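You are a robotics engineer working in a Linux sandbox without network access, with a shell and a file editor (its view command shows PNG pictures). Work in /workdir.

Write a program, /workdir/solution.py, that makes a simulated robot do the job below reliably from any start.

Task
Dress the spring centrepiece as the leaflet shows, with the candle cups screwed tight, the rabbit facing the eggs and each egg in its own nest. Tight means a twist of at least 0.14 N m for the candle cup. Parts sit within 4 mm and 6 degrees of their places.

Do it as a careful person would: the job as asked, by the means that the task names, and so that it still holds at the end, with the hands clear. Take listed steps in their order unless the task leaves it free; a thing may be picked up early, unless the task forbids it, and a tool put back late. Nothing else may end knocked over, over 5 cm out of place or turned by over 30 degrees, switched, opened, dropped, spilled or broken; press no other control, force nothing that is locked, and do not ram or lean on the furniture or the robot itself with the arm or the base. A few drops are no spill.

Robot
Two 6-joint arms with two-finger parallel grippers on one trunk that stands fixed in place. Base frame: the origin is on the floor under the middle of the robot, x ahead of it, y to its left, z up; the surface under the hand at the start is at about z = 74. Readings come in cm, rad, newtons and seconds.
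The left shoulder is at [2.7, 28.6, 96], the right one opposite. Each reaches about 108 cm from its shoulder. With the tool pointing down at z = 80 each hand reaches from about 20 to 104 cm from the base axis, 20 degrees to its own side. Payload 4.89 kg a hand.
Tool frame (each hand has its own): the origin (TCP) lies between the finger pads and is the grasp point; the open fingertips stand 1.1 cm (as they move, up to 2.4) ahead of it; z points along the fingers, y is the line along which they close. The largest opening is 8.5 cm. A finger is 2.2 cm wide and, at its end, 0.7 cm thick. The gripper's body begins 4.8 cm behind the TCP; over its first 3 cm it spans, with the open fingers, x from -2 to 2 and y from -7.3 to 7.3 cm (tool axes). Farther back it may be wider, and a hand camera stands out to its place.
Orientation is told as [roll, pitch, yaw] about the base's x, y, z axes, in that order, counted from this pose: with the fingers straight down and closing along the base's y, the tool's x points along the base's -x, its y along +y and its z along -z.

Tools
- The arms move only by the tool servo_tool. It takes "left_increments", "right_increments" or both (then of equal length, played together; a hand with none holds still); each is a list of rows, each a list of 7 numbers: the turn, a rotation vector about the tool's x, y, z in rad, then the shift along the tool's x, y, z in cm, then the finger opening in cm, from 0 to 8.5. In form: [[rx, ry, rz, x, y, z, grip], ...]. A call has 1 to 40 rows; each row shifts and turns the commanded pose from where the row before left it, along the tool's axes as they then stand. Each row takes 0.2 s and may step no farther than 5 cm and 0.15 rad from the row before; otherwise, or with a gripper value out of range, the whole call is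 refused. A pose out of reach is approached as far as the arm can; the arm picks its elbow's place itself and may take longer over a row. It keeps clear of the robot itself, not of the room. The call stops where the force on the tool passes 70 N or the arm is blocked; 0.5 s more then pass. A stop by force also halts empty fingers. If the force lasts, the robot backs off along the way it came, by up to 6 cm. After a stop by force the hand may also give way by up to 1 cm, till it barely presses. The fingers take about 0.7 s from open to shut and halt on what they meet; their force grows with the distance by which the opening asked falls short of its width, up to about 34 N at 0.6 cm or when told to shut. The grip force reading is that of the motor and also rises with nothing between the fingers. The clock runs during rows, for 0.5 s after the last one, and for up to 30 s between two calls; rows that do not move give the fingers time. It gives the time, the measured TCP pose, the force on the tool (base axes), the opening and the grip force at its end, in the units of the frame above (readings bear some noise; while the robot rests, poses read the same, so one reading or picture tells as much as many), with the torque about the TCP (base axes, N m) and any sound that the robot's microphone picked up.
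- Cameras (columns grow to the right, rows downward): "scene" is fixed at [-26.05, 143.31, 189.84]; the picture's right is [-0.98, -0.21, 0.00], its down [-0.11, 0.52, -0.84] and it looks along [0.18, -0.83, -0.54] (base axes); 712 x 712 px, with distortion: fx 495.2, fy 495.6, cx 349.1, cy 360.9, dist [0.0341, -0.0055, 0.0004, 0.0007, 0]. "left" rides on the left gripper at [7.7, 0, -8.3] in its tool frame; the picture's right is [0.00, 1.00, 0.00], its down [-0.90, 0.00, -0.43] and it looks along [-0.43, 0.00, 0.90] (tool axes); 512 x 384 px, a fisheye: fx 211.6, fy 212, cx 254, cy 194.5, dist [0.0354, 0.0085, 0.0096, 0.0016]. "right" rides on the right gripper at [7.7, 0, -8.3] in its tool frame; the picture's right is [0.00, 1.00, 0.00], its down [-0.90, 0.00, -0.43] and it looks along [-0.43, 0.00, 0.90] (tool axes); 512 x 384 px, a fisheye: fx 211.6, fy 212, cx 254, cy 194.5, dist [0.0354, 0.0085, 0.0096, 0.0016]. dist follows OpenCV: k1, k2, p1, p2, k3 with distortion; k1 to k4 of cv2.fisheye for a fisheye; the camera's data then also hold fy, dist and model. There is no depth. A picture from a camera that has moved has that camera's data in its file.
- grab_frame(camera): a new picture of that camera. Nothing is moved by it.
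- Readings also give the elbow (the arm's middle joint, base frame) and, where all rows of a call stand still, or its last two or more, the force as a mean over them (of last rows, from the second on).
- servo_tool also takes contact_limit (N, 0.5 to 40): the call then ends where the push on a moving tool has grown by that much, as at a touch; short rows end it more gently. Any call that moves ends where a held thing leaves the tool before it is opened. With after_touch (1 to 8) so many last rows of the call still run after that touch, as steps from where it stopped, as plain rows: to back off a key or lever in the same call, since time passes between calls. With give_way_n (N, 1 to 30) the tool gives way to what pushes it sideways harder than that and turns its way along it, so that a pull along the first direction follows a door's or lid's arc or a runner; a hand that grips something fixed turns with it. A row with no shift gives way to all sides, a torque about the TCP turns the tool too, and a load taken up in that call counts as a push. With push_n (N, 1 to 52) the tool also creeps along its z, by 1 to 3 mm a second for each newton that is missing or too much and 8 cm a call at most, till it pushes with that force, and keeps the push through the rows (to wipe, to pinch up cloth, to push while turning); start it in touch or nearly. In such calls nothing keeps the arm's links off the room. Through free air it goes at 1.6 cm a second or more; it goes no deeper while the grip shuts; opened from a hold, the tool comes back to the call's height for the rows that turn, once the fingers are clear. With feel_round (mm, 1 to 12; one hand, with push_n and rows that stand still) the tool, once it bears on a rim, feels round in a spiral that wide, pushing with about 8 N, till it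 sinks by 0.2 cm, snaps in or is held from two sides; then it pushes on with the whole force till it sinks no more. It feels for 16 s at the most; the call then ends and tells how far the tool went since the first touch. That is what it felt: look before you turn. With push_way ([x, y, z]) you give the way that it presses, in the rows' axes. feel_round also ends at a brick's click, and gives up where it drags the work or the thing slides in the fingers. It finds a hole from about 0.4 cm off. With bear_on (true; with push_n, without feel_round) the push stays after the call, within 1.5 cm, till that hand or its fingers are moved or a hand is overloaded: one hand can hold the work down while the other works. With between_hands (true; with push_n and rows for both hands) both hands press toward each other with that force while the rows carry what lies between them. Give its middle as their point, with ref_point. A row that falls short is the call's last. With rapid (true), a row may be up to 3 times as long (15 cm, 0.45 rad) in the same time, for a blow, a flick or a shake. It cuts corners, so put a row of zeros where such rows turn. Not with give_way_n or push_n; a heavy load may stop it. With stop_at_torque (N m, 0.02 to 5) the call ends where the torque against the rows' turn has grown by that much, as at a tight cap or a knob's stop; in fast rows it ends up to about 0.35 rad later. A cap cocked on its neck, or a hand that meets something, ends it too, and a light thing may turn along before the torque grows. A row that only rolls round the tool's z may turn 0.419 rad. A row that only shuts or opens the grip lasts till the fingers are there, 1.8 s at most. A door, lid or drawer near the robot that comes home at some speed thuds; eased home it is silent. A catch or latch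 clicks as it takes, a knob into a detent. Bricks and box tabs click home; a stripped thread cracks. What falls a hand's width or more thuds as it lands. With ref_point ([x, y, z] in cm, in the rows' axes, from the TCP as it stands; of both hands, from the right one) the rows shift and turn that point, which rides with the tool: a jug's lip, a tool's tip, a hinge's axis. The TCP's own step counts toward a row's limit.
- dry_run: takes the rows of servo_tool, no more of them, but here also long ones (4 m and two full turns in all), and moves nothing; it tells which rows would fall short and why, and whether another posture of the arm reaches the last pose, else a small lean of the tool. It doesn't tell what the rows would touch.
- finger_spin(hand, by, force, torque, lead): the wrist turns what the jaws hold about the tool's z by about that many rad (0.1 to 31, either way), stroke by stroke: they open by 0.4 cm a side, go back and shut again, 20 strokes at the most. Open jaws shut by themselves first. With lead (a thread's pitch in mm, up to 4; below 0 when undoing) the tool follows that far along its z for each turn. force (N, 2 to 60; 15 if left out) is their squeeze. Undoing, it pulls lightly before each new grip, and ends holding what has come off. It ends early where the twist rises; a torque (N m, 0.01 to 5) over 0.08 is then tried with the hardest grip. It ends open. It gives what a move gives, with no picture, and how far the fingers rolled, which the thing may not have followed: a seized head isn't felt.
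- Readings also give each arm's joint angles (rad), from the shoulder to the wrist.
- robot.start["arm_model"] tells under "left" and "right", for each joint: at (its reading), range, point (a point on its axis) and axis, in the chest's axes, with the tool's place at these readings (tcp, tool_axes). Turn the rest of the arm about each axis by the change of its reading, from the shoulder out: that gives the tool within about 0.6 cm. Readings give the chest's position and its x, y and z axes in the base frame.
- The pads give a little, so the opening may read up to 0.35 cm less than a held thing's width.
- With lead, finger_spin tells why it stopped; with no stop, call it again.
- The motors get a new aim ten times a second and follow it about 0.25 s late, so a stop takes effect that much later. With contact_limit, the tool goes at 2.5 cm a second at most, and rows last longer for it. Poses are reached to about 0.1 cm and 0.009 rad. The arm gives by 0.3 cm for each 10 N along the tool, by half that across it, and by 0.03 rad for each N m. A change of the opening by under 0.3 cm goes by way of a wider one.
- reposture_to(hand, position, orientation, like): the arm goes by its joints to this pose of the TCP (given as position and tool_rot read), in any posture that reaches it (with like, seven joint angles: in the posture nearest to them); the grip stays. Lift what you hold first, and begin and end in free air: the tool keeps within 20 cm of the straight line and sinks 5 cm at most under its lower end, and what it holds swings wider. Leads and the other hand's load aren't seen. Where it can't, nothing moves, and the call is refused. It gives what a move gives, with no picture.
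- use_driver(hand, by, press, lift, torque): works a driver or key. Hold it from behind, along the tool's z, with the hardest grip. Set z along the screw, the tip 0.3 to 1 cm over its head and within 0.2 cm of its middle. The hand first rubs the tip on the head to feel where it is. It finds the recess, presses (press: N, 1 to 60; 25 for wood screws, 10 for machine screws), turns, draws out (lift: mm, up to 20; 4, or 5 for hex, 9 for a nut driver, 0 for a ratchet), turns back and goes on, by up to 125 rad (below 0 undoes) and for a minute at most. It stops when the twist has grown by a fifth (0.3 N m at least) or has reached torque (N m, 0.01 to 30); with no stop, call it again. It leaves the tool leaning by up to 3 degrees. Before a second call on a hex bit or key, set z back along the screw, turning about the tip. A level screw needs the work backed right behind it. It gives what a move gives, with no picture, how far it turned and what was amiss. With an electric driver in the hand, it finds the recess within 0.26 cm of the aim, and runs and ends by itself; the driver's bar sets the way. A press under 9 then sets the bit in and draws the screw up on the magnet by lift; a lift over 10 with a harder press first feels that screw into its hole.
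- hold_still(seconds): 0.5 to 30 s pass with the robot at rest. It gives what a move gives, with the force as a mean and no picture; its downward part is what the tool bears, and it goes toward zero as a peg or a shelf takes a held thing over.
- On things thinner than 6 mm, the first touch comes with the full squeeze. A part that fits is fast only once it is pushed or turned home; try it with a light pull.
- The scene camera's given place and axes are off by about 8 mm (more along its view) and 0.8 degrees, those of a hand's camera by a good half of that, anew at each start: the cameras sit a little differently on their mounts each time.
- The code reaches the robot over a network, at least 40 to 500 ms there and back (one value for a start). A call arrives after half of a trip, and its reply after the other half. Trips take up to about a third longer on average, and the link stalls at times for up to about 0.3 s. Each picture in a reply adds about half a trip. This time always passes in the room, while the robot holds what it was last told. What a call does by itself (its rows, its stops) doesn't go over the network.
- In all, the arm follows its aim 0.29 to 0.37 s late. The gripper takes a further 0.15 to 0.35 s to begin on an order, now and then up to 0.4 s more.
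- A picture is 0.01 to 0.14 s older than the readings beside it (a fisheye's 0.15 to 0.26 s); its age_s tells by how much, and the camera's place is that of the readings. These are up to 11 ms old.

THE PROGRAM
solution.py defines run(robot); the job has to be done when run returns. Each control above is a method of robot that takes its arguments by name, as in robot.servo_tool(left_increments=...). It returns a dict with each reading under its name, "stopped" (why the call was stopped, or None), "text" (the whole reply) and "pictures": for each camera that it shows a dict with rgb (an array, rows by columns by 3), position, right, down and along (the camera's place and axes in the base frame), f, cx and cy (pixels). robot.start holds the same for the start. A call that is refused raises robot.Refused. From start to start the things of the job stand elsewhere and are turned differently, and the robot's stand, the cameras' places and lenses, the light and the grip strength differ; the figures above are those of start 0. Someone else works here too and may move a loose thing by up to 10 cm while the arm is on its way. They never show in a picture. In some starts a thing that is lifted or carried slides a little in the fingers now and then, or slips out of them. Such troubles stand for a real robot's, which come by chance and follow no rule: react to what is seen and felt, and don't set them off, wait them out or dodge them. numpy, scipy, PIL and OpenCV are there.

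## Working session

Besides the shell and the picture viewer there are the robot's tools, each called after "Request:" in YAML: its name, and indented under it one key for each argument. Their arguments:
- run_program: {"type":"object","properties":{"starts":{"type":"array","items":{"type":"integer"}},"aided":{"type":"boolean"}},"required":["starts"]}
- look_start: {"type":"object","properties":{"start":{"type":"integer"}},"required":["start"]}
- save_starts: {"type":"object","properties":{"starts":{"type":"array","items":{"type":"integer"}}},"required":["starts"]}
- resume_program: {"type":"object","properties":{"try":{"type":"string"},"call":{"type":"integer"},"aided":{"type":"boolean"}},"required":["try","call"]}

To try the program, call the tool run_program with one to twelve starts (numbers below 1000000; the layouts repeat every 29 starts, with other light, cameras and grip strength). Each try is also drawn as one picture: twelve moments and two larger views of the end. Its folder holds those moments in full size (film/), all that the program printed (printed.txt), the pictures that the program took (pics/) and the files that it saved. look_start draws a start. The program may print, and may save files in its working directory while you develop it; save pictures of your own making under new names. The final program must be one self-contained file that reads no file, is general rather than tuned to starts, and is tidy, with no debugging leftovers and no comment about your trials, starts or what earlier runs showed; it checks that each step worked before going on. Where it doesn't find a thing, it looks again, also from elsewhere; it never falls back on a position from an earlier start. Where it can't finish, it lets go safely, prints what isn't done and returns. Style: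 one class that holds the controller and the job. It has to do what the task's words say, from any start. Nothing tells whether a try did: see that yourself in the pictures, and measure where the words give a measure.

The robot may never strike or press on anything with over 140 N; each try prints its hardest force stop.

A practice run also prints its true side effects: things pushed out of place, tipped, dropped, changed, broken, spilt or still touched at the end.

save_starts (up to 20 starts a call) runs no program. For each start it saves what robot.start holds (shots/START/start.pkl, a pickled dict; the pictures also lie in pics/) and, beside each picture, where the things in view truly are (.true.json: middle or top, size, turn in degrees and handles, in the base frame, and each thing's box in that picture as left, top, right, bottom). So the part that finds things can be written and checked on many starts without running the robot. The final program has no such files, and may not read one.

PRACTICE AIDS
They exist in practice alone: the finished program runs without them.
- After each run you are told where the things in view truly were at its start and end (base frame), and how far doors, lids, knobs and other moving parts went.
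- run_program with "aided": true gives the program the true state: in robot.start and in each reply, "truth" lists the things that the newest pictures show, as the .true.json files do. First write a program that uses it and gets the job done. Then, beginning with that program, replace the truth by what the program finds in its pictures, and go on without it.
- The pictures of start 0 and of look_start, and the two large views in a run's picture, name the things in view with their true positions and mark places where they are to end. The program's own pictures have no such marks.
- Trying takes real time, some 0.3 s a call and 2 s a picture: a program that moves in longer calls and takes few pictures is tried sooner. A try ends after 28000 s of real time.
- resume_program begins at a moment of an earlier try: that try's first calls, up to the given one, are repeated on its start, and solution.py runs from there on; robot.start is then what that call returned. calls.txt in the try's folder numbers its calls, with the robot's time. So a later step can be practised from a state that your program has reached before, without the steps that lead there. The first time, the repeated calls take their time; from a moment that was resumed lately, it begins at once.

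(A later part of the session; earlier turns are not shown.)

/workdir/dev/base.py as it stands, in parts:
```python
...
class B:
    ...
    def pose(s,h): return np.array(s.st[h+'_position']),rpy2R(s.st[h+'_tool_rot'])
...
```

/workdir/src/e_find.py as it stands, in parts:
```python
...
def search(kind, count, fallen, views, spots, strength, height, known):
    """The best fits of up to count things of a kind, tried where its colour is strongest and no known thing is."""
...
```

Request:
run_program:
  starts: [0,2,5,6,7,8,9,12]

```text
start 0: the program ran to its end; ended at 1378 s after 527 calls; force stops 0; side effects: none; picture: runs/016_start0/film.png
truly, at the start (base frame, cm): moss bed middle [77.4, -11.2, 76.0], turned -85.0 degrees; picket fence middle [69.8, 20.4, 78.7], turned -95.0 degrees; picket fence middle [75.2, 19.9, 78.7], turned -95.0 degrees; picket fence middle [80.7, 19.4, 78.7], turned -95.0 degrees; wooden carrot middle [69.5, -36.0, 78.5], turned -90.0 degrees; boxwood ball middle [99.7, -47.8, 75.8], turned 0.0 degrees; wooden carrot middle [74.7, -36.0, 78.5], turned -90.0 degrees; boxwood ball middle [80.0, -45.8, 76.4], turned -48.0 degrees; wooden carrot middle [79.9, -36.0, 78.5], turned -90.0 degrees; boxwood ball middle [59.1, -33.7, 75.8], turned 48.0 degrees; wooden carrot middle [85.1, -36.0, 78.5], turned -90.0 degrees; boxwood ball middle [68.1, -50.3, 75.8], turned 26.0 degrees; wooden egg middle [59.2, -51.0, 76.4], turned -104.0 degrees; wooden egg middle [68.1, -58.3, 76.4], turned -99.0 degrees; wooden egg middle [76.8, -54.1, 76.4], turned -154.0 degrees; wooden egg middle [56.6, -21.2, 76.4], turned 164.0 degrees
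truly, at the end (base frame, cm): moss bed middle [77.3, -11.2, 76.0], turned -85.0 degrees; picket fence middle [86.1, -21.5, 78.9], turned -85.0 degrees; picket fence middle [85.2, -10.5, 78.9], turned -86.0 degrees; picket fence middle [84.3, 0.4, 78.9], turned -85.0 degrees; wooden carrot middle [74.4, 0.7, 78.7], turned -85.0 degrees; boxwood ball middle [71.9, -26.4, 78.8], turned 107.0 degrees; wooden carrot middle [74.1, -5.2, 78.7], turned -85.0 degrees; boxwood ball middle [69.4, 2.9, 78.8], turned 95.0 degrees; wooden carrot middle [75.1, -17.6, 78.7], turned -85.0 degrees; boxwood ball middle [79.6, 3.9, 78.8], turned 125.0 degrees; wooden carrot middle [76.4, -23.5, 78.7], turned -70.0 degrees; boxwood ball middle [82.1, -25.8, 78.8], turned 140.0 degrees; wooden egg middle [69.9, -2.3, 78.1], turned 20.0 degrees; wooden egg middle [70.7, -8.7, 78.1], turned -66.0 degrees; wooden egg middle [71.0, -15.1, 78.1], turned -109.0 degrees; wooden egg middle [71.6, -21.1, 78.1], turned -117.0 degrees
The centrepiece is dressed.
[527 1378] cpu 167 mem 493

start 2: the program ran to its end; ended at 1869 s after 742 calls; force stops 0; side effects: none; picture: runs/016_start2/film.png
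truly, at the start (base frame, cm): moss bed middle [60.8, -7.0, 76.0], turned -90.0 degrees; picket fence middle [55.6, 20.7, 78.7], turned -95.0 degrees; picket fence middle [61.1, 20.3, 78.7], turned -95.0 degrees; picket fence middle [66.6, 19.8, 78.7], turned -95.0 degrees; wooden carrot middle [56.2, -32.5, 78.5], turned -90.0 degrees; boxwood ball middle [56.2, -38.5, 78.6], turned -90.0 degrees; wooden carrot middle [61.4, -32.5, 78.5], turned -90.0 degrees; boxwood ball middle [74.1, -47.6, 75.8], turned 133.0 degrees; wooden carrot middle [66.6, -32.5, 78.5], turned -90.0 degrees; boxwood ball middle [45.8, -43.9, 75.8], turned -126.0 degrees; wooden carrot middle [71.8, -32.5, 78.5], turned -90.0 degrees; boxwood ball middle [75.0, -22.4, 75.8], turned 161.0 degrees; wooden egg middle [43.6, -10.4, 76.4], turned -10.0 degrees; wooden egg middle [54.2, -46.2, 76.4], turned 140.0 degrees; wooden egg middle [45.7, -30.0, 76.4], turned -172.0 degrees; wooden egg middle [45.1, 0.5, 76.4], turned 86.0 degrees
truly, at the end (base frame, cm): moss bed middle [60.5, -6.7, 76.0], turned -91.0 degrees; picket fence middle [68.5, -6.8, 78.9], turned -91.0 degrees; picket fence middle [68.3, -17.7, 78.9], turned -91.0 degrees; picket fence middle [68.5, 4.3, 78.9], turned -91.0 degrees; wooden carrot middle [58.7, 5.5, 78.7], turned -46.0 degrees; boxwood ball middle [64.1, 8.1, 78.8], turned -46.0 degrees; wooden carrot middle [57.8, -0.4, 78.7], turned -91.0 degrees; boxwood ball middle [53.8, -21.5, 78.8], turned 56.0 degrees; wooden carrot middle [57.6, -12.9, 78.7], turned -90.0 degrees; boxwood ball middle [54.1, 8.3, 78.8], turned -16.0 degrees; wooden carrot middle [58.5, -18.9, 78.7], turned -76.0 degrees; boxwood ball middle [63.8, -21.6, 78.8], turned 134.0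 degrees; wooden egg middle [54.1, 2.7, 78.1], turned -42.0 degrees; wooden egg middle [53.9, -3.6, 78.1], turned -175.0 degrees; wooden egg middle [53.9, -9.8, 78.1], turned -172.0 degrees; wooden egg middle [53.9, -16.1, 78.1], turned 70.0 degrees
Trouble: the candle cup doesn't sit right.
Trouble: the left hand didn't get where it was sent (it fell short).
Trouble: the left hand didn't get where it was sent (it fell short).
Trouble: the left hand didn't get where it was sent (it fell short).
Trouble: the left hand didn't get where it was sent (it fell short).
Trouble: the left hand didn't get where it was sent (it fell short).
Trouble: the left hand didn't get where it was sent (it fell short).
Trouble: the left hand didn't get where it was sent (it fell short).
Trouble: the left hand didn't get where it was sent (it fell short).
Trouble: the left hand didn't get where it was sent (it fell short).
Trouble: the left hand didn't get where it was sent (it fell short).
Trouble: the left hand didn't get where it was sent (it fell short).
Trouble: the left hand didn't get where it was sent (it fell short).
Trouble: the left hand didn't get where it was sent (it fell short).
Trouble: the left hand didn't get where it was sent (it fell short).
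Trouble: the left hand didn't get where it was sent (it fell short).
Trouble: the left hand didn't get where it was sent (it fell short).
Trouble: the left hand didn't get where it was sent (it fell short).
Trouble: the left hand didn't get where it was sent (it fell short).
Trouble: the left hand didn't get where it was sent (it fell short).
Trouble: the left hand didn't get where it was sent (it fell short).
Trouble: the boxwood ball doesn't sit right.
The centrepiece is dressed.
[742 1869] cpu 272 mem 571

start 5: the program ran to its end; ended at 1251 s after 511 calls; force stops 0; side effects: none; picture: runs/016_start5/film.png
truly, at the start (base frame, cm): moss bed middle [76.5, -13.5, 76.0], turned -91.0 degrees; picket fence middle [75.8, 20.5, 78.7], turned -116.0 degrees; picket fence middle [80.8, 18.1, 78.7], turned -116.0 degrees; picket fence middle [85.7, 15.7, 78.7], turned -116.0 degrees; wooden carrot middle [69.5, -36.0, 78.5], turned -90.0 degrees; boxwood ball middle [64.3, -45.0, 75.8], turned -134.0 degrees; wooden carrot middle [74.7, -36.0, 78.5], turned -90.0 degrees; boxwood ball middle [73.8, -50.3, 75.8], turned -135.0 degrees; wooden carrot middle [79.9, -36.0, 78.5], turned -90.0 degrees; boxwood ball middle [63.5, -54.8, 75.7], turned 16.0 degrees; wooden carrot middle [85.1, -36.0, 78.5], turned -90.0 degrees; boxwood ball middle [95.5, -43.4, 75.8], turned -128.0 degrees; wooden egg middle [57.7, -24.9, 76.4], turned -104.0 degrees; wooden egg middle [81.6, -50.3, 76.4], turned -59.0 degrees; wooden egg middle [60.2, -39.4, 76.4], turned 87.0 degrees; wooden egg middle [60.3, -3.7, 76.4], turned -13.0 degrees
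truly, at the end (base frame, cm): moss bed middle [76.4, -13.5, 76.0], turned -91.0 degrees; picket fence middle [84.0, -24.7, 78.9], turned -91.0 degrees; picket fence middle [84.3, -13.7, 78.9], turned -92.0 degrees; picket fence middle [84.5, -2.8, 78.9], turned 89.0 degrees; wooden carrot middle [74.7, -1.2, 78.7], turned -91.0 degrees; boxwood ball middle [69.4, -28.2, 78.8], turned -8.0 degrees; wooden carrot middle [73.7, -7.2, 78.7], turned -91.0 degrees; boxwood ball middle [79.6, -28.7, 78.8], turned 69.0 degrees; wooden carrot middle [73.5, -19.7, 78.7], turned -92.0 degrees; boxwood ball middle [80.2, 1.2, 78.8], turned 133.0 degrees; wooden carrot middle [74.1, -25.6, 78.7], turned -50.0 degrees; boxwood ball middle [70.3, 1.7, 78.8], turned 30.0 degrees; wooden egg middle [70.1, -3.9, 78.1], turned -16.0 degrees; wooden egg middle [69.9, -10.1, 78.1], turned -16.0 degrees; wooden egg middle [69.6, -16.3, 78.1], turned 100.0 degrees; wooden egg middle [69.5, -22.7, 78.1], turned 45.0 degrees
Trouble: the rabbit slipped out of the fingers.
The centrepiece is dressed.
[511 1251] cpu 155 mem 491

start 6: the program ran to its end; ended at 1242 s after 498 calls; force stops 0; side effects: none; picture: runs/016_start6/film.png
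truly, at the start (base frame, cm): moss bed middle [77.7, -12.7, 76.0], turned -95.0 degrees; picket fence middle [78.0, 15.5, 78.7], turned -82.0 degrees; picket fence middle [83.5, 16.3, 78.7], turned -82.0 degrees; picket fence middle [88.9, 17.1, 78.7], turned -82.0 degrees; wooden carrot middle [69.5, -36.0, 78.5], turned -90.0 degrees; boxwood ball middle [91.2, -43.5, 75.8], turned -3.0 degrees; wooden carrot middle [74.7, -36.0, 78.5], turned -90.0 degrees; boxwood ball middle [58.0, -26.3, 75.8], turned 168.0 degrees; wooden carrot middle [79.9, -36.0, 78.5], turned -90.0 degrees; boxwood ball middle [82.6, -46.3, 75.8], turned 85.0 degrees; wooden carrot middle [85.1, -36.0, 78.5], turned -90.0 degrees; boxwood ball middle [71.7, -53.3, 75.8], turned 115.0 degrees; wooden egg middle [59.1, -45.1, 76.4], turned -93.0 degrees; wooden egg middle [58.7, -36.4, 76.4], turned 180.0 degrees; wooden egg middle [63.7, -53.9, 76.4], turned 100.0 degrees; wooden egg middle [61.8, -8.5, 76.4], turned -36.0 degrees
truly, at the end (base frame, cm): moss bed middle [77.7, -12.7, 76.0], turned -95.0 degrees; picket fence middle [84.7, -24.3, 78.9], turned -94.0 degrees; picket fence middle [85.6, -13.3, 78.9], turned -94.0 degrees; picket fence middle [86.5, -2.4, 78.9], turned -95.0 degrees; wooden carrot middle [76.7, -0.3, 78.7], turned -95.0 degrees; boxwood ball middle [72.3, 2.7, 78.8], turned 114.0 degrees; wooden carrot middle [75.5, -6.3, 78.7], turned -111.0 degrees; boxwood ball middle [82.6, 2.0, 78.8], turned 115.0 degrees; wooden carrot middle [74.5, -18.7, 78.7], turned -95.0 degrees; boxwood ball middle [69.9, -26.9, 78.8], turned 77.0 degrees; wooden carrot middle [74.7, -24.6, 78.7], turned -80.0 degrees; boxwood ball middle [80.2, -27.9, 78.8], turned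 56.0 degrees; wooden egg middle [71.8, -2.7, 78.1], turned 9.0 degrees; wooden egg middle [71.4, -8.9, 78.1], turned -140.0 degrees; wooden egg middle [70.8, -15.3, 78.1], turned 126.0 degrees; wooden egg middle [70.3, -21.4, 78.1], turned 35.0 degrees
The centrepiece is dressed.
[498 1242] cpu 149 mem 478

start 7: the program ran to its end; ended at 1420 s after 601 calls; force stops 0; side effects: none; picture: runs/016_start7/film.png
truly, at the start (base frame, cm): moss bed middle [69.8, -7.6, 76.0], turned -90.0 degrees; picket fence middle [59.2, 25.1, 78.7], turned -86.0 degrees; picket fence middle [64.7, 25.5, 78.7], turned -86.0 degrees; picket fence middle [70.2, 25.8, 78.7], turned -86.0 degrees; wooden carrot middle [64.1, -30.6, 78.5], turned -88.0 degrees; boxwood ball middle [64.3, -36.6, 78.6], turned -88.0 degrees; wooden carrot middle [69.3, -30.5, 78.5], turned -88.0 degrees; boxwood ball middle [94.6, -39.8, 75.8], turned 104.0 degrees; wooden carrot middle [74.5, -30.3, 78.5], turned -88.0 degrees; boxwood ball middle [78.4, -39.6, 76.6], turned 12.0 degrees; wooden carrot middle [79.7, -30.2, 78.5], turned -88.0 degrees; boxwood ball middle [59.1, -52.7, 75.8], turned 1.0 degrees; wooden egg middle [66.1, -48.6, 76.4], turned -75.0 degrees; wooden egg middle [52.6, -40.3, 76.4], turned -104.0 degrees; wooden egg middle [53.3, -29.6, 76.4], turned 98.0 degrees; wooden egg middle [54.6, -13.7, 76.4], turned -16.0 degrees
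truly, at the end (base frame, cm): moss bed middle [69.7, -7.6, 76.0], turned -90.0 degrees; picket fence middle [77.7, -18.6, 78.9], turned -90.0 degrees; picket fence middle [77.6, -7.6, 78.9], turned -91.0 degrees; picket fence middle [77.6, 3.4, 78.9], turned -90.0 degrees; wooden carrot middle [67.8, 4.5, 78.7], turned -89.0 degrees; boxwood ball middle [63.2, 7.4, 78.8], turned -44.0 degrees; wooden carrot middle [67.0, -1.3, 78.7], turned -89.0 degrees; boxwood ball middle [63.1, -22.5, 78.8], turned -177.0 degrees; wooden carrot middle [66.9, -13.8, 78.7], turned -89.0 degrees; boxwood ball middle [73.2, -22.4, 78.8], turned 151.0 degrees; wooden carrot middle [67.8, -19.8, 78.7], turned -74.0 degrees; boxwood ball middle [73.3, 7.4, 78.8], turned 118.0 degrees; wooden egg middle [63.3, 1.9, 78.1], turned 29.0 degrees; wooden egg middle [63.0, -4.4, 78.1], turned -59.0 degrees; wooden egg middle [63.1, -10.8, 78.1], turned 99.0 degrees; wooden egg middle [63.1, -17.0, 78.1], turned -46.0 degrees
The centrepiece is dressed.
[601 1420] cpu 178 mem 524

start 8: the program ran to its end; ended at 1334 s after 549 calls; force stops 0; side effects: none; picture: runs/016_start8/film.png
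truly, at the start (base frame, cm): moss bed middle [64.0, -1.4, 76.0], turned -87.0 degrees; picket fence middle [58.8, 26.2, 78.7], turned -92.0 degrees; picket fence middle [64.3, 26.0, 78.7], turned -92.0 degrees; picket fence middle [69.8, 25.8, 78.7], turned -92.0 degrees; wooden carrot middle [54.5, -26.0, 78.5], turned -90.0 degrees; boxwood ball middle [82.4, -28.5, 75.8], turned -174.0 degrees; wooden carrot middle [59.7, -26.0, 78.5], turned -90.0 degrees; boxwood ball middle [57.9, -35.8, 75.8], turned 76.0 degrees; wooden carrot middle [64.9, -26.0, 78.5], turned -90.0 degrees; boxwood ball middle [79.0, -40.8, 75.8], turned 99.0 degrees; wooden carrot middle [70.1, -26.0, 78.5], turned -90.0 degrees; boxwood ball middle [62.3, -44.8, 75.8], turned 133.0 degrees; wooden egg middle [48.4, -35.9, 76.4], turned -47.0 degrees; wooden egg middle [47.6, -46.0, 76.4], turned 90.0 degrees; wooden egg middle [45.2, -20.9, 76.4], turned -120.0 degrees; wooden egg middle [45.7, 8.5, 76.4], turned -127.0 degrees
truly, at the end (base frame, cm): moss bed middle [64.0, -1.4, 76.0], turned -87.0 degrees; picket fence middle [72.5, -11.9, 78.9], turned -86.0 degrees; picket fence middle [71.9, -0.9, 78.9], turned -87.0 degrees; picket fence middle [71.2, 10.0, 78.9], turned -87.0 degrees; wooden carrot middle [61.4, 10.6, 78.7], turned -87.0 degrees; boxwood ball middle [68.3, -16.0, 78.8], turned 73.0 degrees; wooden carrot middle [60.8, 4.7, 78.7], turned -87.0 degrees; boxwood ball middle [58.2, -16.7, 78.8], turned 95.0 degrees; wooden carrot middle [61.5, -7.8, 78.7], turned -87.0 degrees; boxwood ball middle [56.6, 13.1, 78.8], turned 48.0 degrees; wooden carrot middle [62.7, -13.8, 78.7], turned -72.0 degrees; boxwood ball middle [66.8, 13.7, 78.8], turned 122.0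 degrees; wooden egg middle [57.0, 7.5, 78.1], turned 61.0 degrees; wooden egg middle [57.3, 1.3, 78.1], turned 153.0 degrees; wooden egg middle [57.6, -4.9, 78.1], turned -132.0 degrees; wooden egg middle [57.9, -11.1, 78.1], turned -168.0 degrees
Trouble: the boxwood ball doesn't sit right.
The centrepiece is dressed.
[549 1334] cpu 165 mem 508

start 9: the program ran to its end; ended at 1490 s after 537 calls; force stops 0; side effects: none; picture: runs/016_start9/film.png
truly, at the start (base frame, cm): moss bed middle [60.8, -6.6, 76.0], turned -90.0 degrees; picket fence middle [54.5, 23.1, 78.7], turned -96.0 degrees; picket fence middle [60.0, 22.5, 78.7], turned -96.0 degrees; picket fence middle [65.5, 22.0, 78.7], turned -96.0 degrees; wooden carrot middle [54.6, -30.7, 78.5], turned -88.0 degrees; boxwood ball middle [51.1, -36.4, 75.7], turned -15.0 degrees; wooden carrot middle [59.8, -30.5, 78.5], turned -88.0 degrees; boxwood ball middle [44.6, -21.6, 75.8], turned -70.0 degrees; wooden carrot middle [65.0, -30.3, 78.5], turned -88.0 degrees; boxwood ball middle [51.6, -47.0, 75.8], turned 125.0 degrees; wooden carrot middle [70.2, -30.1, 78.5], turned -88.0 degrees; boxwood ball middle [82.7, -43.8, 75.8], turned -5.0 degrees; wooden egg middle [57.5, -55.2, 76.4], turned -123.0 degrees; wooden egg middle [44.4, -12.6, 76.4], turned -170.0 degrees; wooden egg middle [71.1, -44.2, 76.4], turned -86.0 degrees; wooden egg middle [42.5, -1.6, 76.4], turned 167.0 degrees
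truly, at the end (base frame, cm): moss bed middle [60.8, -6.6, 76.0], turned -90.0 degrees; picket fence middle [68.7, -6.7, 78.9], turned -90.0 degrees; picket fence middle [68.7, -17.7, 78.9], turned -90.0 degrees; picket fence middle [68.7, 4.3, 78.9], turned -89.0 degrees; wooden carrot middle [58.8, 5.5, 78.7], turned -87.0 degrees; boxwood ball middle [51.1, -36.4, 75.7], turned -15.0 degrees; wooden carrot middle [58.0, -0.3, 78.7], turned -87.0 degrees; boxwood ball middle [44.6, -21.6, 75.8], turned -70.0 degrees; wooden carrot middle [58.0, -12.8, 78.7], turned -62.0 degrees; boxwood ball middle [64.5, -21.7, 78.8], turned 60.0 degrees; wooden carrot middle [58.8, -18.9, 78.7], turned -48.0 degrees; boxwood ball middle [64.3, 8.2, 78.8], turned 113.0 degrees; wooden egg middle [54.2, 2.8, 78.1], turned -94.0 degrees; wooden egg middle [54.3, -3.5, 78.1], turned -155.0 degrees; wooden egg middle [54.1, -9.8, 78.1], turned -71.0 degrees; wooden egg middle [54.1, -15.9, 78.1], turned 151.0 degrees
Trouble: no free way for the left hand.
Trouble: no free way for the left hand.
Trouble: no free way for the left hand.
Trouble: no free way for the left hand.
Trouble: no free way for the left hand.
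Trouble: no free way for the left hand.
Trouble: no free way for the left hand.
Trouble: no free way for the left hand.
Trouble: no free way for the left hand.
Trouble: no free way for the left hand.
Trouble: no free way for the left hand.
Trouble: no free way for the left hand.
Trouble: no free way for the left hand.
Trouble: no free way for the left hand.
Trouble: no free way for the left hand.
Trouble: no free way for the left hand.
Trouble: no free way for the left hand.
Trouble: no free way for the left hand.
Trouble: no free way for the left hand.
Trouble: no free way for the left hand.
Trouble: no free way for the left hand.
Trouble: no free way for the left hand.
Trouble: no free way for the left hand.
Trouble: no free way for the left hand.
Trouble: no free way for the left hand.
Trouble: no free way for the left hand.
Trouble: no free way for the left hand.
Trouble: no free way for the left hand.
Trouble: no free way for the left hand.
Trouble: no free way for the left hand.
Trouble: no free way for the left hand.
Trouble: no free way for the left hand.
Trouble: no free way for the left hand.
Trouble: no free way for the left hand.
Trouble: no free way for the left hand.
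Trouble: no free way for the left hand.
Trouble: no free way for the left hand.
Trouble: no free way for the left hand.
Trouble: no free way for the left hand.
Trouble: no free way for the left hand.
Trouble: no free way for the left hand.
Trouble: no free way for the left hand.
Trouble: no free way for the left hand.
Trouble: no free way for the left hand.
Trouble: no free way for the left hand.
Trouble: no free way for the left hand.
Trouble: no free way for the left hand.
Trouble: no free way for the left hand.
Trouble: no free way for the left hand.
Trouble: no free way for the left hand.
Trouble: no free way for the left hand.
Trouble: no free way for the left hand.
Trouble: no free way for the left hand.
Trouble: no free way for the left hand.
Trouble: no free way for the left hand.
Trouble: no free way for the left hand.
Trouble: no free way for the left hand.
Trouble: no free way for the left hand.
Trouble: no free way for the left hand.
Trouble: no free way for the left hand.
Not done: boxwood ball, boxwood ball.
[537 1490] cpu 321 mem 537

start 12: the program ran to its end; ended at 1407 s after 535 calls; force stops 0; side effects: none; picture: runs/016_start12/film.png
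truly, at the start (base frame, cm): moss bed middle [68.8, -1.0, 76.0], turned -93.0 degrees; picket fence middle [71.2, 26.1, 78.7], turned -91.0 degrees; picket fence middle [76.7, 25.9, 78.7], turned -91.0 degrees; picket fence middle [82.2, 25.8, 78.7], turned -91.0 degrees; wooden carrot middle [63.5, -24.8, 78.5], turned -91.0 degrees; boxwood ball middle [62.0, -44.3, 75.8], turned -151.0 degrees; wooden carrot middle [68.7, -24.9, 78.5], turned -91.0 degrees; boxwood ball middle [84.5, -6.5, 75.8], turned 169.0 degrees; wooden carrot middle [73.9, -25.1, 78.5], turned -91.0 degrees; boxwood ball middle [83.2, -30.0, 77.2], turned 99.0 degrees; wooden carrot middle [79.1, -25.2, 78.5], turned -91.0 degrees; boxwood ball middle [90.5, -36.7, 75.8], turned 97.0 degrees; wooden egg middle [50.7, -17.8, 76.4], turned 68.0 degrees; wooden egg middle [70.5, -42.3, 76.4], turned 41.0 degrees; wooden egg middle [77.1, -40.5, 76.4], turned 68.0 degrees; wooden egg middle [52.4, -6.7, 76.4], turned 2.0 degrees
truly, at the end (base frame, cm): moss bed middle [68.8, -0.9, 76.0], turned -93.0 degrees; picket fence middle [76.1, -12.3, 78.9], turned -92.0 degrees; picket fence middle [76.6, -1.3, 78.9], turned -93.0 degrees; picket fence middle [77.1, 9.7, 78.9], turned -93.0 degrees; wooden carrot middle [67.4, 11.4, 78.7], turned -94.0 degrees; boxwood ball middle [72.9, 13.8, 78.8], turned 120.0 degrees; wooden carrot middle [66.2, 5.5, 78.7], turned -93.0 degrees; boxwood ball middle [61.7, -15.5, 78.8], turned 104.0 degrees; wooden carrot middle [65.6, -7.0, 78.7], turned -94.0 degrees; boxwood ball middle [62.8, 14.3, 78.8], turned 152.0 degrees; wooden carrot middle [66.2, -13.0, 78.7], turned -79.0 degrees; boxwood ball middle [71.6, -15.9, 78.8], turned 127.0 degrees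; wooden egg middle [62.7, 8.8, 78.1], turned 140.0 degrees; wooden egg middle [62.2, 2.4, 78.1], turned 83.0 degrees; wooden egg middle [62.0, -3.7, 78.1], turned 79.0 degrees; wooden egg middle [61.8, -9.9, 78.1], turned 60.0 degrees
The centrepiece is dressed.
[535 1407] cpu 170 mem 488
```

```bash
cd /workdir; cat > dev/odd.py <<'E'
import sys,re,itertools
# prints only the unusual lines of a log, each with the plan it belongs to
for d in sys.argv[1:]:
    print('=====',d); plan=None; last=None; rep=0; review=False
    for l in open(d+'/log.txt'):
        l=re.sub(r' +',' ',l.rstrip()); l=re.sub(r'stopped in row \d+ \(\w+ hand\):|; the commanded pose.*?(?= \[)| cpu \d+','',l)
        body=l.split('] ',1)[-1]
        if 'REVIEW' in l: plan=l; continue
        if 'PLAN' in l:
            plan=l; c=float(re.search(r'cost ([\d.]+)',l).group(1))
            if c<8.5: continue
        else:
            odd=any(w in l for w in('TROUBLE','SEARCH','NEIGH','AGAIN','LOST','REFUSED','lose','Trace','Error','File','HAND','DROP')) or ('inspect' in l and 'FAILED' in l) or ('servo_tool' in l and 'feel_round' not in l) or "['" in l and 'missing' in l
            m=re.search(r'held ([\d.]+)/[\d.]+ \[(.*?)\] \[(.*?)\]',l)
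            if m: odd=odd or float(m.group(1))<.48 or max(abs(float(x)) for x in m.group(2).split())>.45 or max(abs(float(x)) for x in m.group(3).split())>9
            if 'lower FAILED' in l: rep+=1; odd=odd or rep>1
            if 'lower True' in l: rep=0
            if not odd: continue
        if body==last: continue
        last=body
        if plan: print(plan[:150]); 
        if plan!=l: print('    ',l[:190])
        plan=None
E
python dev/odd.py runs/016_start{0,5,6,7,8,12}
```

```text
===== runs/016_start0
[50 78] PLAN candle cup [58.01 -6.16 74.02] lean 0 right [ 2.4 -7.8 3.33] cost 1.0 tilt 0 0 room 2.0 2.0
     [53 112] lose candle cup [58.01 -6.16 74.02]
     [64 136] SEARCH candle cup [58.01 -6.16 76.22] (array([61.05, 1.81, 76.22]), 0)
     [64 136] near 0.28 [ 3.04 7.97 -0. ] [ 0. -0. -0.] AGAIN
[319 915] PLAN boxwood ball [ 82.98 -43.56 77.09] lean 103 right [-6.6 14.9 1. ] cost 6.2 tilt 36 70 room 1.1 2.0
     [339 969] servo_tool right {'push_n': 8, 'give_way_n': 2} None [1.3, -0.5, 0.7] 3.75 [68.01 3.13 81.75]
[344 973] PLAN boxwood ball [ 99.79 -44. 75.56] lean 88 right [ -6.6 -14.9 1. ] cost 5.9 tilt 23 70 room 1.8 2.0
     [367 1043] inspect boxwood ball FAILED 0.64/1.6 [-0.25 0.31 -0.01] [-3.8 -2.4 0. ]
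[377 1061] PLAN green egg [ 56.63 -21.24 74.02] lean 0 right [-6.6 -9.39 1.7 ] cost 1.3 tilt 0 0 room 2.0 1.0
     [389 1088] held 0.47/1.2 [-0.04 0.01 -0.06] [-0. 0. 0.] bed [-0.02 -0.01]
[494 1312] REVIEW
     [515 1345] inspect pink egg FAILED 0.60/3.9 [-0.16 0.02 0.34] [ 0.3 4.2 -0. ]
===== runs/016_start5
[109 390] PLAN fence [75.81 20.51 74.99] lean 0 right [ 7.88 -11. 1.2 ] cost 1.8 tilt 15 15 room 1.9 1.6
     [121 418] held 0.83/1.2 [ 0.02 -0.02 -0.71] [ 0. 0. -0.] bed [-0.02 -0.01]
[162 506] PLAN rabbit [66.69 20.07 73.99] lean 0 left [2.18 0. 2.03] cost 1.5 tilt 15 15 room 2.0 2.0
     [170 524] lose rabbit [67.63 17.39 85.09]
     [170 524] servo_tool left {}  the held thing left the tool [0.2, 0.6, 0.0] 0.0 [67.65 18.19 92.5 ]
     [170 524] TROUBLE fill RuntimeError('the rabbit slipped out of the fingers')
     [179 537] SEARCH rabbit [67.73 16.89 89.88] (array([65.77, 18.46, 78.79]), 0)
[308 813] PLAN boxwood ball [ 98.66 -45.69 75.49] lean 89 right [-6.6 14.9 1. ] cost 4.6 tilt 34 55 room 0.8 2.0
     [328 882] lower FAILED [-0. -0.19 1.78] [4.0, 0.1, 9.5]
     [339 902] inspect boxwood ball FAILED 0.65/1.6 [0.31 0.25 0.09] [-2.2 2.6 0. ]
[445 1112] PLAN short candle [62.95 30.05 73.99] lean 0 right [ 2.4 -7.8 4.67] cost 2.0 tilt 15 15 room 2.0 0.8
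     [465 1173] servo_tool right {'push_n': 8, 'give_way_n': 2} None [-1.8, 0.3, 7.2] 4.01 [ 78.54 -21.55 83.37]
===== runs/016_start6
[327 888] PLAN boxwood ball [ 78.89 -45.96 75.58] lean 89 right RELAY [ 4.29 -36.8 1.85] cost 10.5 tilt 30 0 room 1.3 2.0
===== runs/016_start7
     [75 140] SEARCH boxwood ball None (array([ 78.91, -41.44, 75.93]), 109)
[316 838] PLAN boxwood ball [ 77.4 -36.25 77.71] lean 111 right [-6.6 14.9 1. ] cost 5.5 tilt 56 55 room 1.4 1.6
     [319 848] lose boxwood ball [ 77.4 -36.25 77.71]
     [328 865] SEARCH boxwood ball [ 79. -41.43 75.66] (array([ 96.54, -39.28, 75.74]), 90)
     [328 865] near 0.48 [17.54 2.15 0.08] [ 7.1 -30.1 81.5] AGAIN
[328 865] PLAN boxwood ball [ 90.92 -40.69 75.71] lean 90 right RELAY [ 14.46 -37.03 1.85] cost 8.6 tilt 0 0 room 0.5 2.0
[345 903] PLAN boxwood ball [ 83.31 -44.47 75.55] lean 86 right [-6.6 14.9 1. ] cost 3.3 tilt 41 45 room 1.6 1.5
     [348 910] lose boxwood ball [ 91.11 -40.64 75.71]
     [357 924] SEARCH boxwood ball [ 96.73 -39.25 75.44] None
     [381 965] SEARCH boxwood ball [ 96.73 -39.25 75.44] (array([ 64.27, -36.68, 80.64]), 0)
     [381 965] NEIGHBOUR moved
     [381 965] near 0.61 [0. 0. 0.] [0. 0. 0.] AGAIN
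[381 965] PLAN boxwood ball [ 64.27 -36.68 74.84] lean 0 right [-6.6 14.9 1. ] cost 0.9 tilt 0 0 room 2.0 1.4
     [384 972] lose boxwood ball [ 83.31 -44.47 75.55]
     [393 992] SEARCH boxwood ball [ 83.94 -50.23 75.92] (array([ 81.47, -50.4 , 75.82]), 89)
     [393 992] NEIGHBOUR moved
     [393 992] near 0.73 [0. 0. 0.] [0. 0. 0.] AGAIN
[428 1076] PLAN green egg [ 54.54 -13.7 74.04] lean 0 right [-6.6 -9.39 1.7 ] cost 1.2 tilt 0 0 room 2.0 1.0
     [432 1083] lose green egg [ 54.54 -13.7 74.04]
     [443 1100] SEARCH green egg [ 54.54 -13.7 76.24] (array([52.9 , -6.19, 75.7 ]), 100)
     [443 1100] near 0.76 [-1.64 7.51 -0.54] [-98.2 -18.2 -0. ] AGAIN
[568 1358] REVIEW
     [589 1388] inspect blue egg FAILED 0.85/3.4 [-0.23 -0.08 0.28] [-0.3 0.3 0. ]
===== runs/016_start8
[342 904] PLAN boxwood ball [ 54.21 -35.05 74.95] lean 81 right RELAY [-21.28 -9.58 1.85] cost 15.7 tilt 31 0 room 0.3 2.0
[359 948] PLAN boxwood ball [ 43.58 -12.6 75.68] lean 89 right [ -6.6 -14.9 1. ] cost 3.3 tilt 44 45 room 1.2 1.4
     [383 1005] inspect boxwood ball FAILED 0.68/1.6 [ 0.4 0.03 -0.04] [-1.4 3.3 -0. ]
     [394 1023] inspect boxwood ball FAILED 0.68/2.4 [ 0.37 -0.04 -0.07] [-0.7 2.4 0. ]
     [394 1023] TROUBLE fill RuntimeError("the boxwood ball doesn't sit right")
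===== runs/016_start12
[283 820] PLAN boxwood ball [ 80.78 -30.84 79.81] lean 136 right RELAY [ 22.32 -23.82 1.85] cost 11.0 tilt 16 33 room 0.8 0.6
     [287 833] lose boxwood ball [ 85.92 -36.51 75.5 ]
     [296 853] SEARCH boxwood ball [ 88.13 -41.87 75.44] (array([ 85.84, -41.45, 75.84]), 88)
     [296 853] NEIGHBOUR moved
     [296 853] near 0.55 [0. 0. 0.] [0. 0. 0.] AGAIN
[354 994] PLAN boxwood ball [ 83.76 -10.18 75.8 ] lean 91 right RELAY [ 20.85 -35.88 1.85] cost 10.5 tilt 1 0 room 0.6 2.0
[502 1340] REVIEW
     [524 1376] inspect boxwood ball FAILED 0.71/3.7 [0.29 0.06 0.21] [-1.8 2.5 0. ]
```

```bash
cd /workdir && python dev/odd.py runs/016_start{2,9} | awk '!s[substr($0,index($0,"]"))]++' | head -90
```

```text
===== runs/016_start2
     [75 152] SEARCH boxwood ball None (array([ 44.19, -42.71, 75.74]), 87)
[75 152] PLAN candle cup [46.89 25.62 73.99] lean 0 left [ 2.4 -7.8 3.33] cost 0.8 tilt 0 0 room 2.0 2.0
     [98 222] inspect candle cup FAILED 0.67/1.9 [-0.21 0.31 -0.08] [-2.3 2.7 0. ]
     [109 246] inspect candle cup FAILED 0.63/3.0 [-0.4 0.19 -0.05] [ 2. -5.1 0. ]
     [109 246] TROUBLE fill RuntimeError("the candle cup doesn't sit right")
[318 891] PLAN boxwood ball [ 56.2 -38.52 74.79] lean 0 right [ 3.49 14.9 1. ] cost 0.9 tilt 0 0 room 2.0 1.4
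     [332 929] servo_tool right {'push_n': 8, 'give_way_n': 2} None [1.3, -0.8, 5.4] 3.45 [64.37 8.2 81.94]
[360 1005] PLAN boxwood ball [ 48.92 -46.06 75.44] lean 87 left [-6.6 14.9 1. ] cost 4.9 tilt 42 45 room 0.5 1.5
     [363 1016] TROUBLE fill RuntimeError("the left hand didn't get where it was sent (it fell short)")
[473 1260] PLAN short candle [55.99 33.19 73.99] lean 0 left [ 2.4 -7.8 4.67] cost 1.3 tilt 0 0 room 2.0 1.0
     [487 1305] servo_tool left {'push_n': 8, 'give_way_n': 2} None [-1.2, 1.2, 7.8] 3.98 [ 62.73 -14.39 83.37]
[549 1436] PLAN boxwood ball [ 48.94 -46.11 75.57] lean 88 left [ -6.6 -14.9 1. ] cost 3.7 tilt 43 45 room 1.3 2.0
     [553 1451] lose boxwood ball [ 48.94 -46.11 75.57]
     [564 1482] SEARCH boxwood ball [ 44.23 -42.73 75.77] None
     [588 1526] SEARCH boxwood ball [ 44.23 -42.73 75.77] (array([ 63.79, -21.77, 81.25]), 43)
     [588 1526] near 0.31 [19.56 20.95 5.47] [53.5 70.5 67. ] AGAIN
[588 1526] PLAN boxwood ball [ 63.89 -17.82 77.01] lean 43 right [ -6.6 -14.9 1. ] cost 2.8 tilt 27 20 room 0.6 1.5
     [599 1571] held 0.46/1.2 [ 0.18 -0.02 -0.31] [ 1.2 0.5 -0. ] bed [0. 0.]
     [605 1583] inspect boxwood ball FAILED 0.35/1.6 [ 0.07 0.02 -0.05] [-0.3 2.4 0. ]
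     [615 1599] inspect boxwood ball FAILED 0.32/2.5 [-0.24 0.04 0.23] [-0.3 -2.1 0. ]
     [615 1599] lose boxwood ball [ 53.69 -21.51 75.24]
     [615 1599] TROUBLE fill RuntimeError("the boxwood ball doesn't sit right")
     [625 1614] SEARCH boxwood ball [ 53.68 -21.51 81.04] (array([ 53.16, -23.38, 78.62]), 89)
[647 1664] REVIEW
     [667 1701] inspect boxwood ball FAILED 0.26/3.1 [0.04 0.02 0.1 ] [-0.4 0.2 0. ]
     [676 1719] inspect boxwood ball FAILED 0.13/2.4 [ 0.03 -0.09 -0.01] [ 0.9 -0.3 -0. ]
     [676 1719] lose boxwood ball [ 63.88 -21.63 74.99]
     [685 1744] SEARCH boxwood ball [ 63.88 -21.63 80.79] (array([ 75.59, -20.52, 75.88]), 88)
[685 1744] PLAN boxwood ball [ 73.79 -26.03 75.7 ] lean 88 right RELAY [ 21.81 -35.77 1.85] cost 12.3 tilt 2 0 room 0.5 2.0
===== runs/016_start9
[104 426] PLAN fence [59.97 22.52 75.01] lean 0 right [ 7.88 -11. 1.2 ] cost 1.2 tilt 0 0 room 1.9 1.5
     [121 466] held 0.81/1.2 [-0. -0.01 -0.74] [-0. 0. 0.] bed [0. 0.]
[284 852] PLAN boxwood ball [ 48.48 -49.2 75.53] lean 88 right [ 3.49 -14.9 1. ] cost 3.5 tilt 43 45 room 1.0 1.4
     [306 904] inspect boxwood ball FAILED 0.67/1.0 [ 0.36 -0.18 0.04] [ 0.1 -0.3 0. ]
[316 922] PLAN boxwood ball [ 48.1 -20.26 75.63] lean 89 left [-6.6 14.9 1. ] cost 3.7 tilt 34 55 room 1.1 2.0
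     [316 922] TROUBLE fill RuntimeError('no free way for the left hand')
[386 1102] PLAN short candle [54.53 41.88 74.01] lean 0 right [ 2.4 -7.8 4.67] cost 5.4 tilt 45 45 room 0.5 1.0
     [390 1122] lose short candle [54.53 41.88 74.01]
     [400 1140] SEARCH short candle [54.53 41.88 77.51] None
     [427 1198] SEARCH short candle [54.53 41.88 77.51] (array([74.85, 25.07, 77.51]), 0)
     [427 1198] near 0.37 [ 20.32 -16.8 -0. ] [ 0. -0. 0.] AGAIN
[427 1198] PLAN short candle [74.85 25.07 74.01] lean 0 left [ 2.4 -7.8 4.67] cost 1.4 tilt 0 0 room 2.0 1.0
     [446 1250] servo_tool left {'push_n': 8, 'give_way_n': 2} None [1.0, 0.7, 7.5] 3.96 [ 63.3 -14.31 83.5 ]
[451 1255] PLAN tall candle [54.5 41.7 74.01] lean 0 left [2.4 7.8 4.67] cost 0.8 tilt 0 0 room 2.0 2.0
     [464 1292] servo_tool left {'push_n': 8, 'give_way_n': 2} None [-1.4, 0.8, 7.0] 3.96 [63.23 1.24 87.65]
[491 1336] PLAN boxwood ball [ 48.1 -20.26 75.63] lean 89 left [-6.6 14.9 1. ] cost 3.7 tilt 34 55 room 1.1 1.8
```

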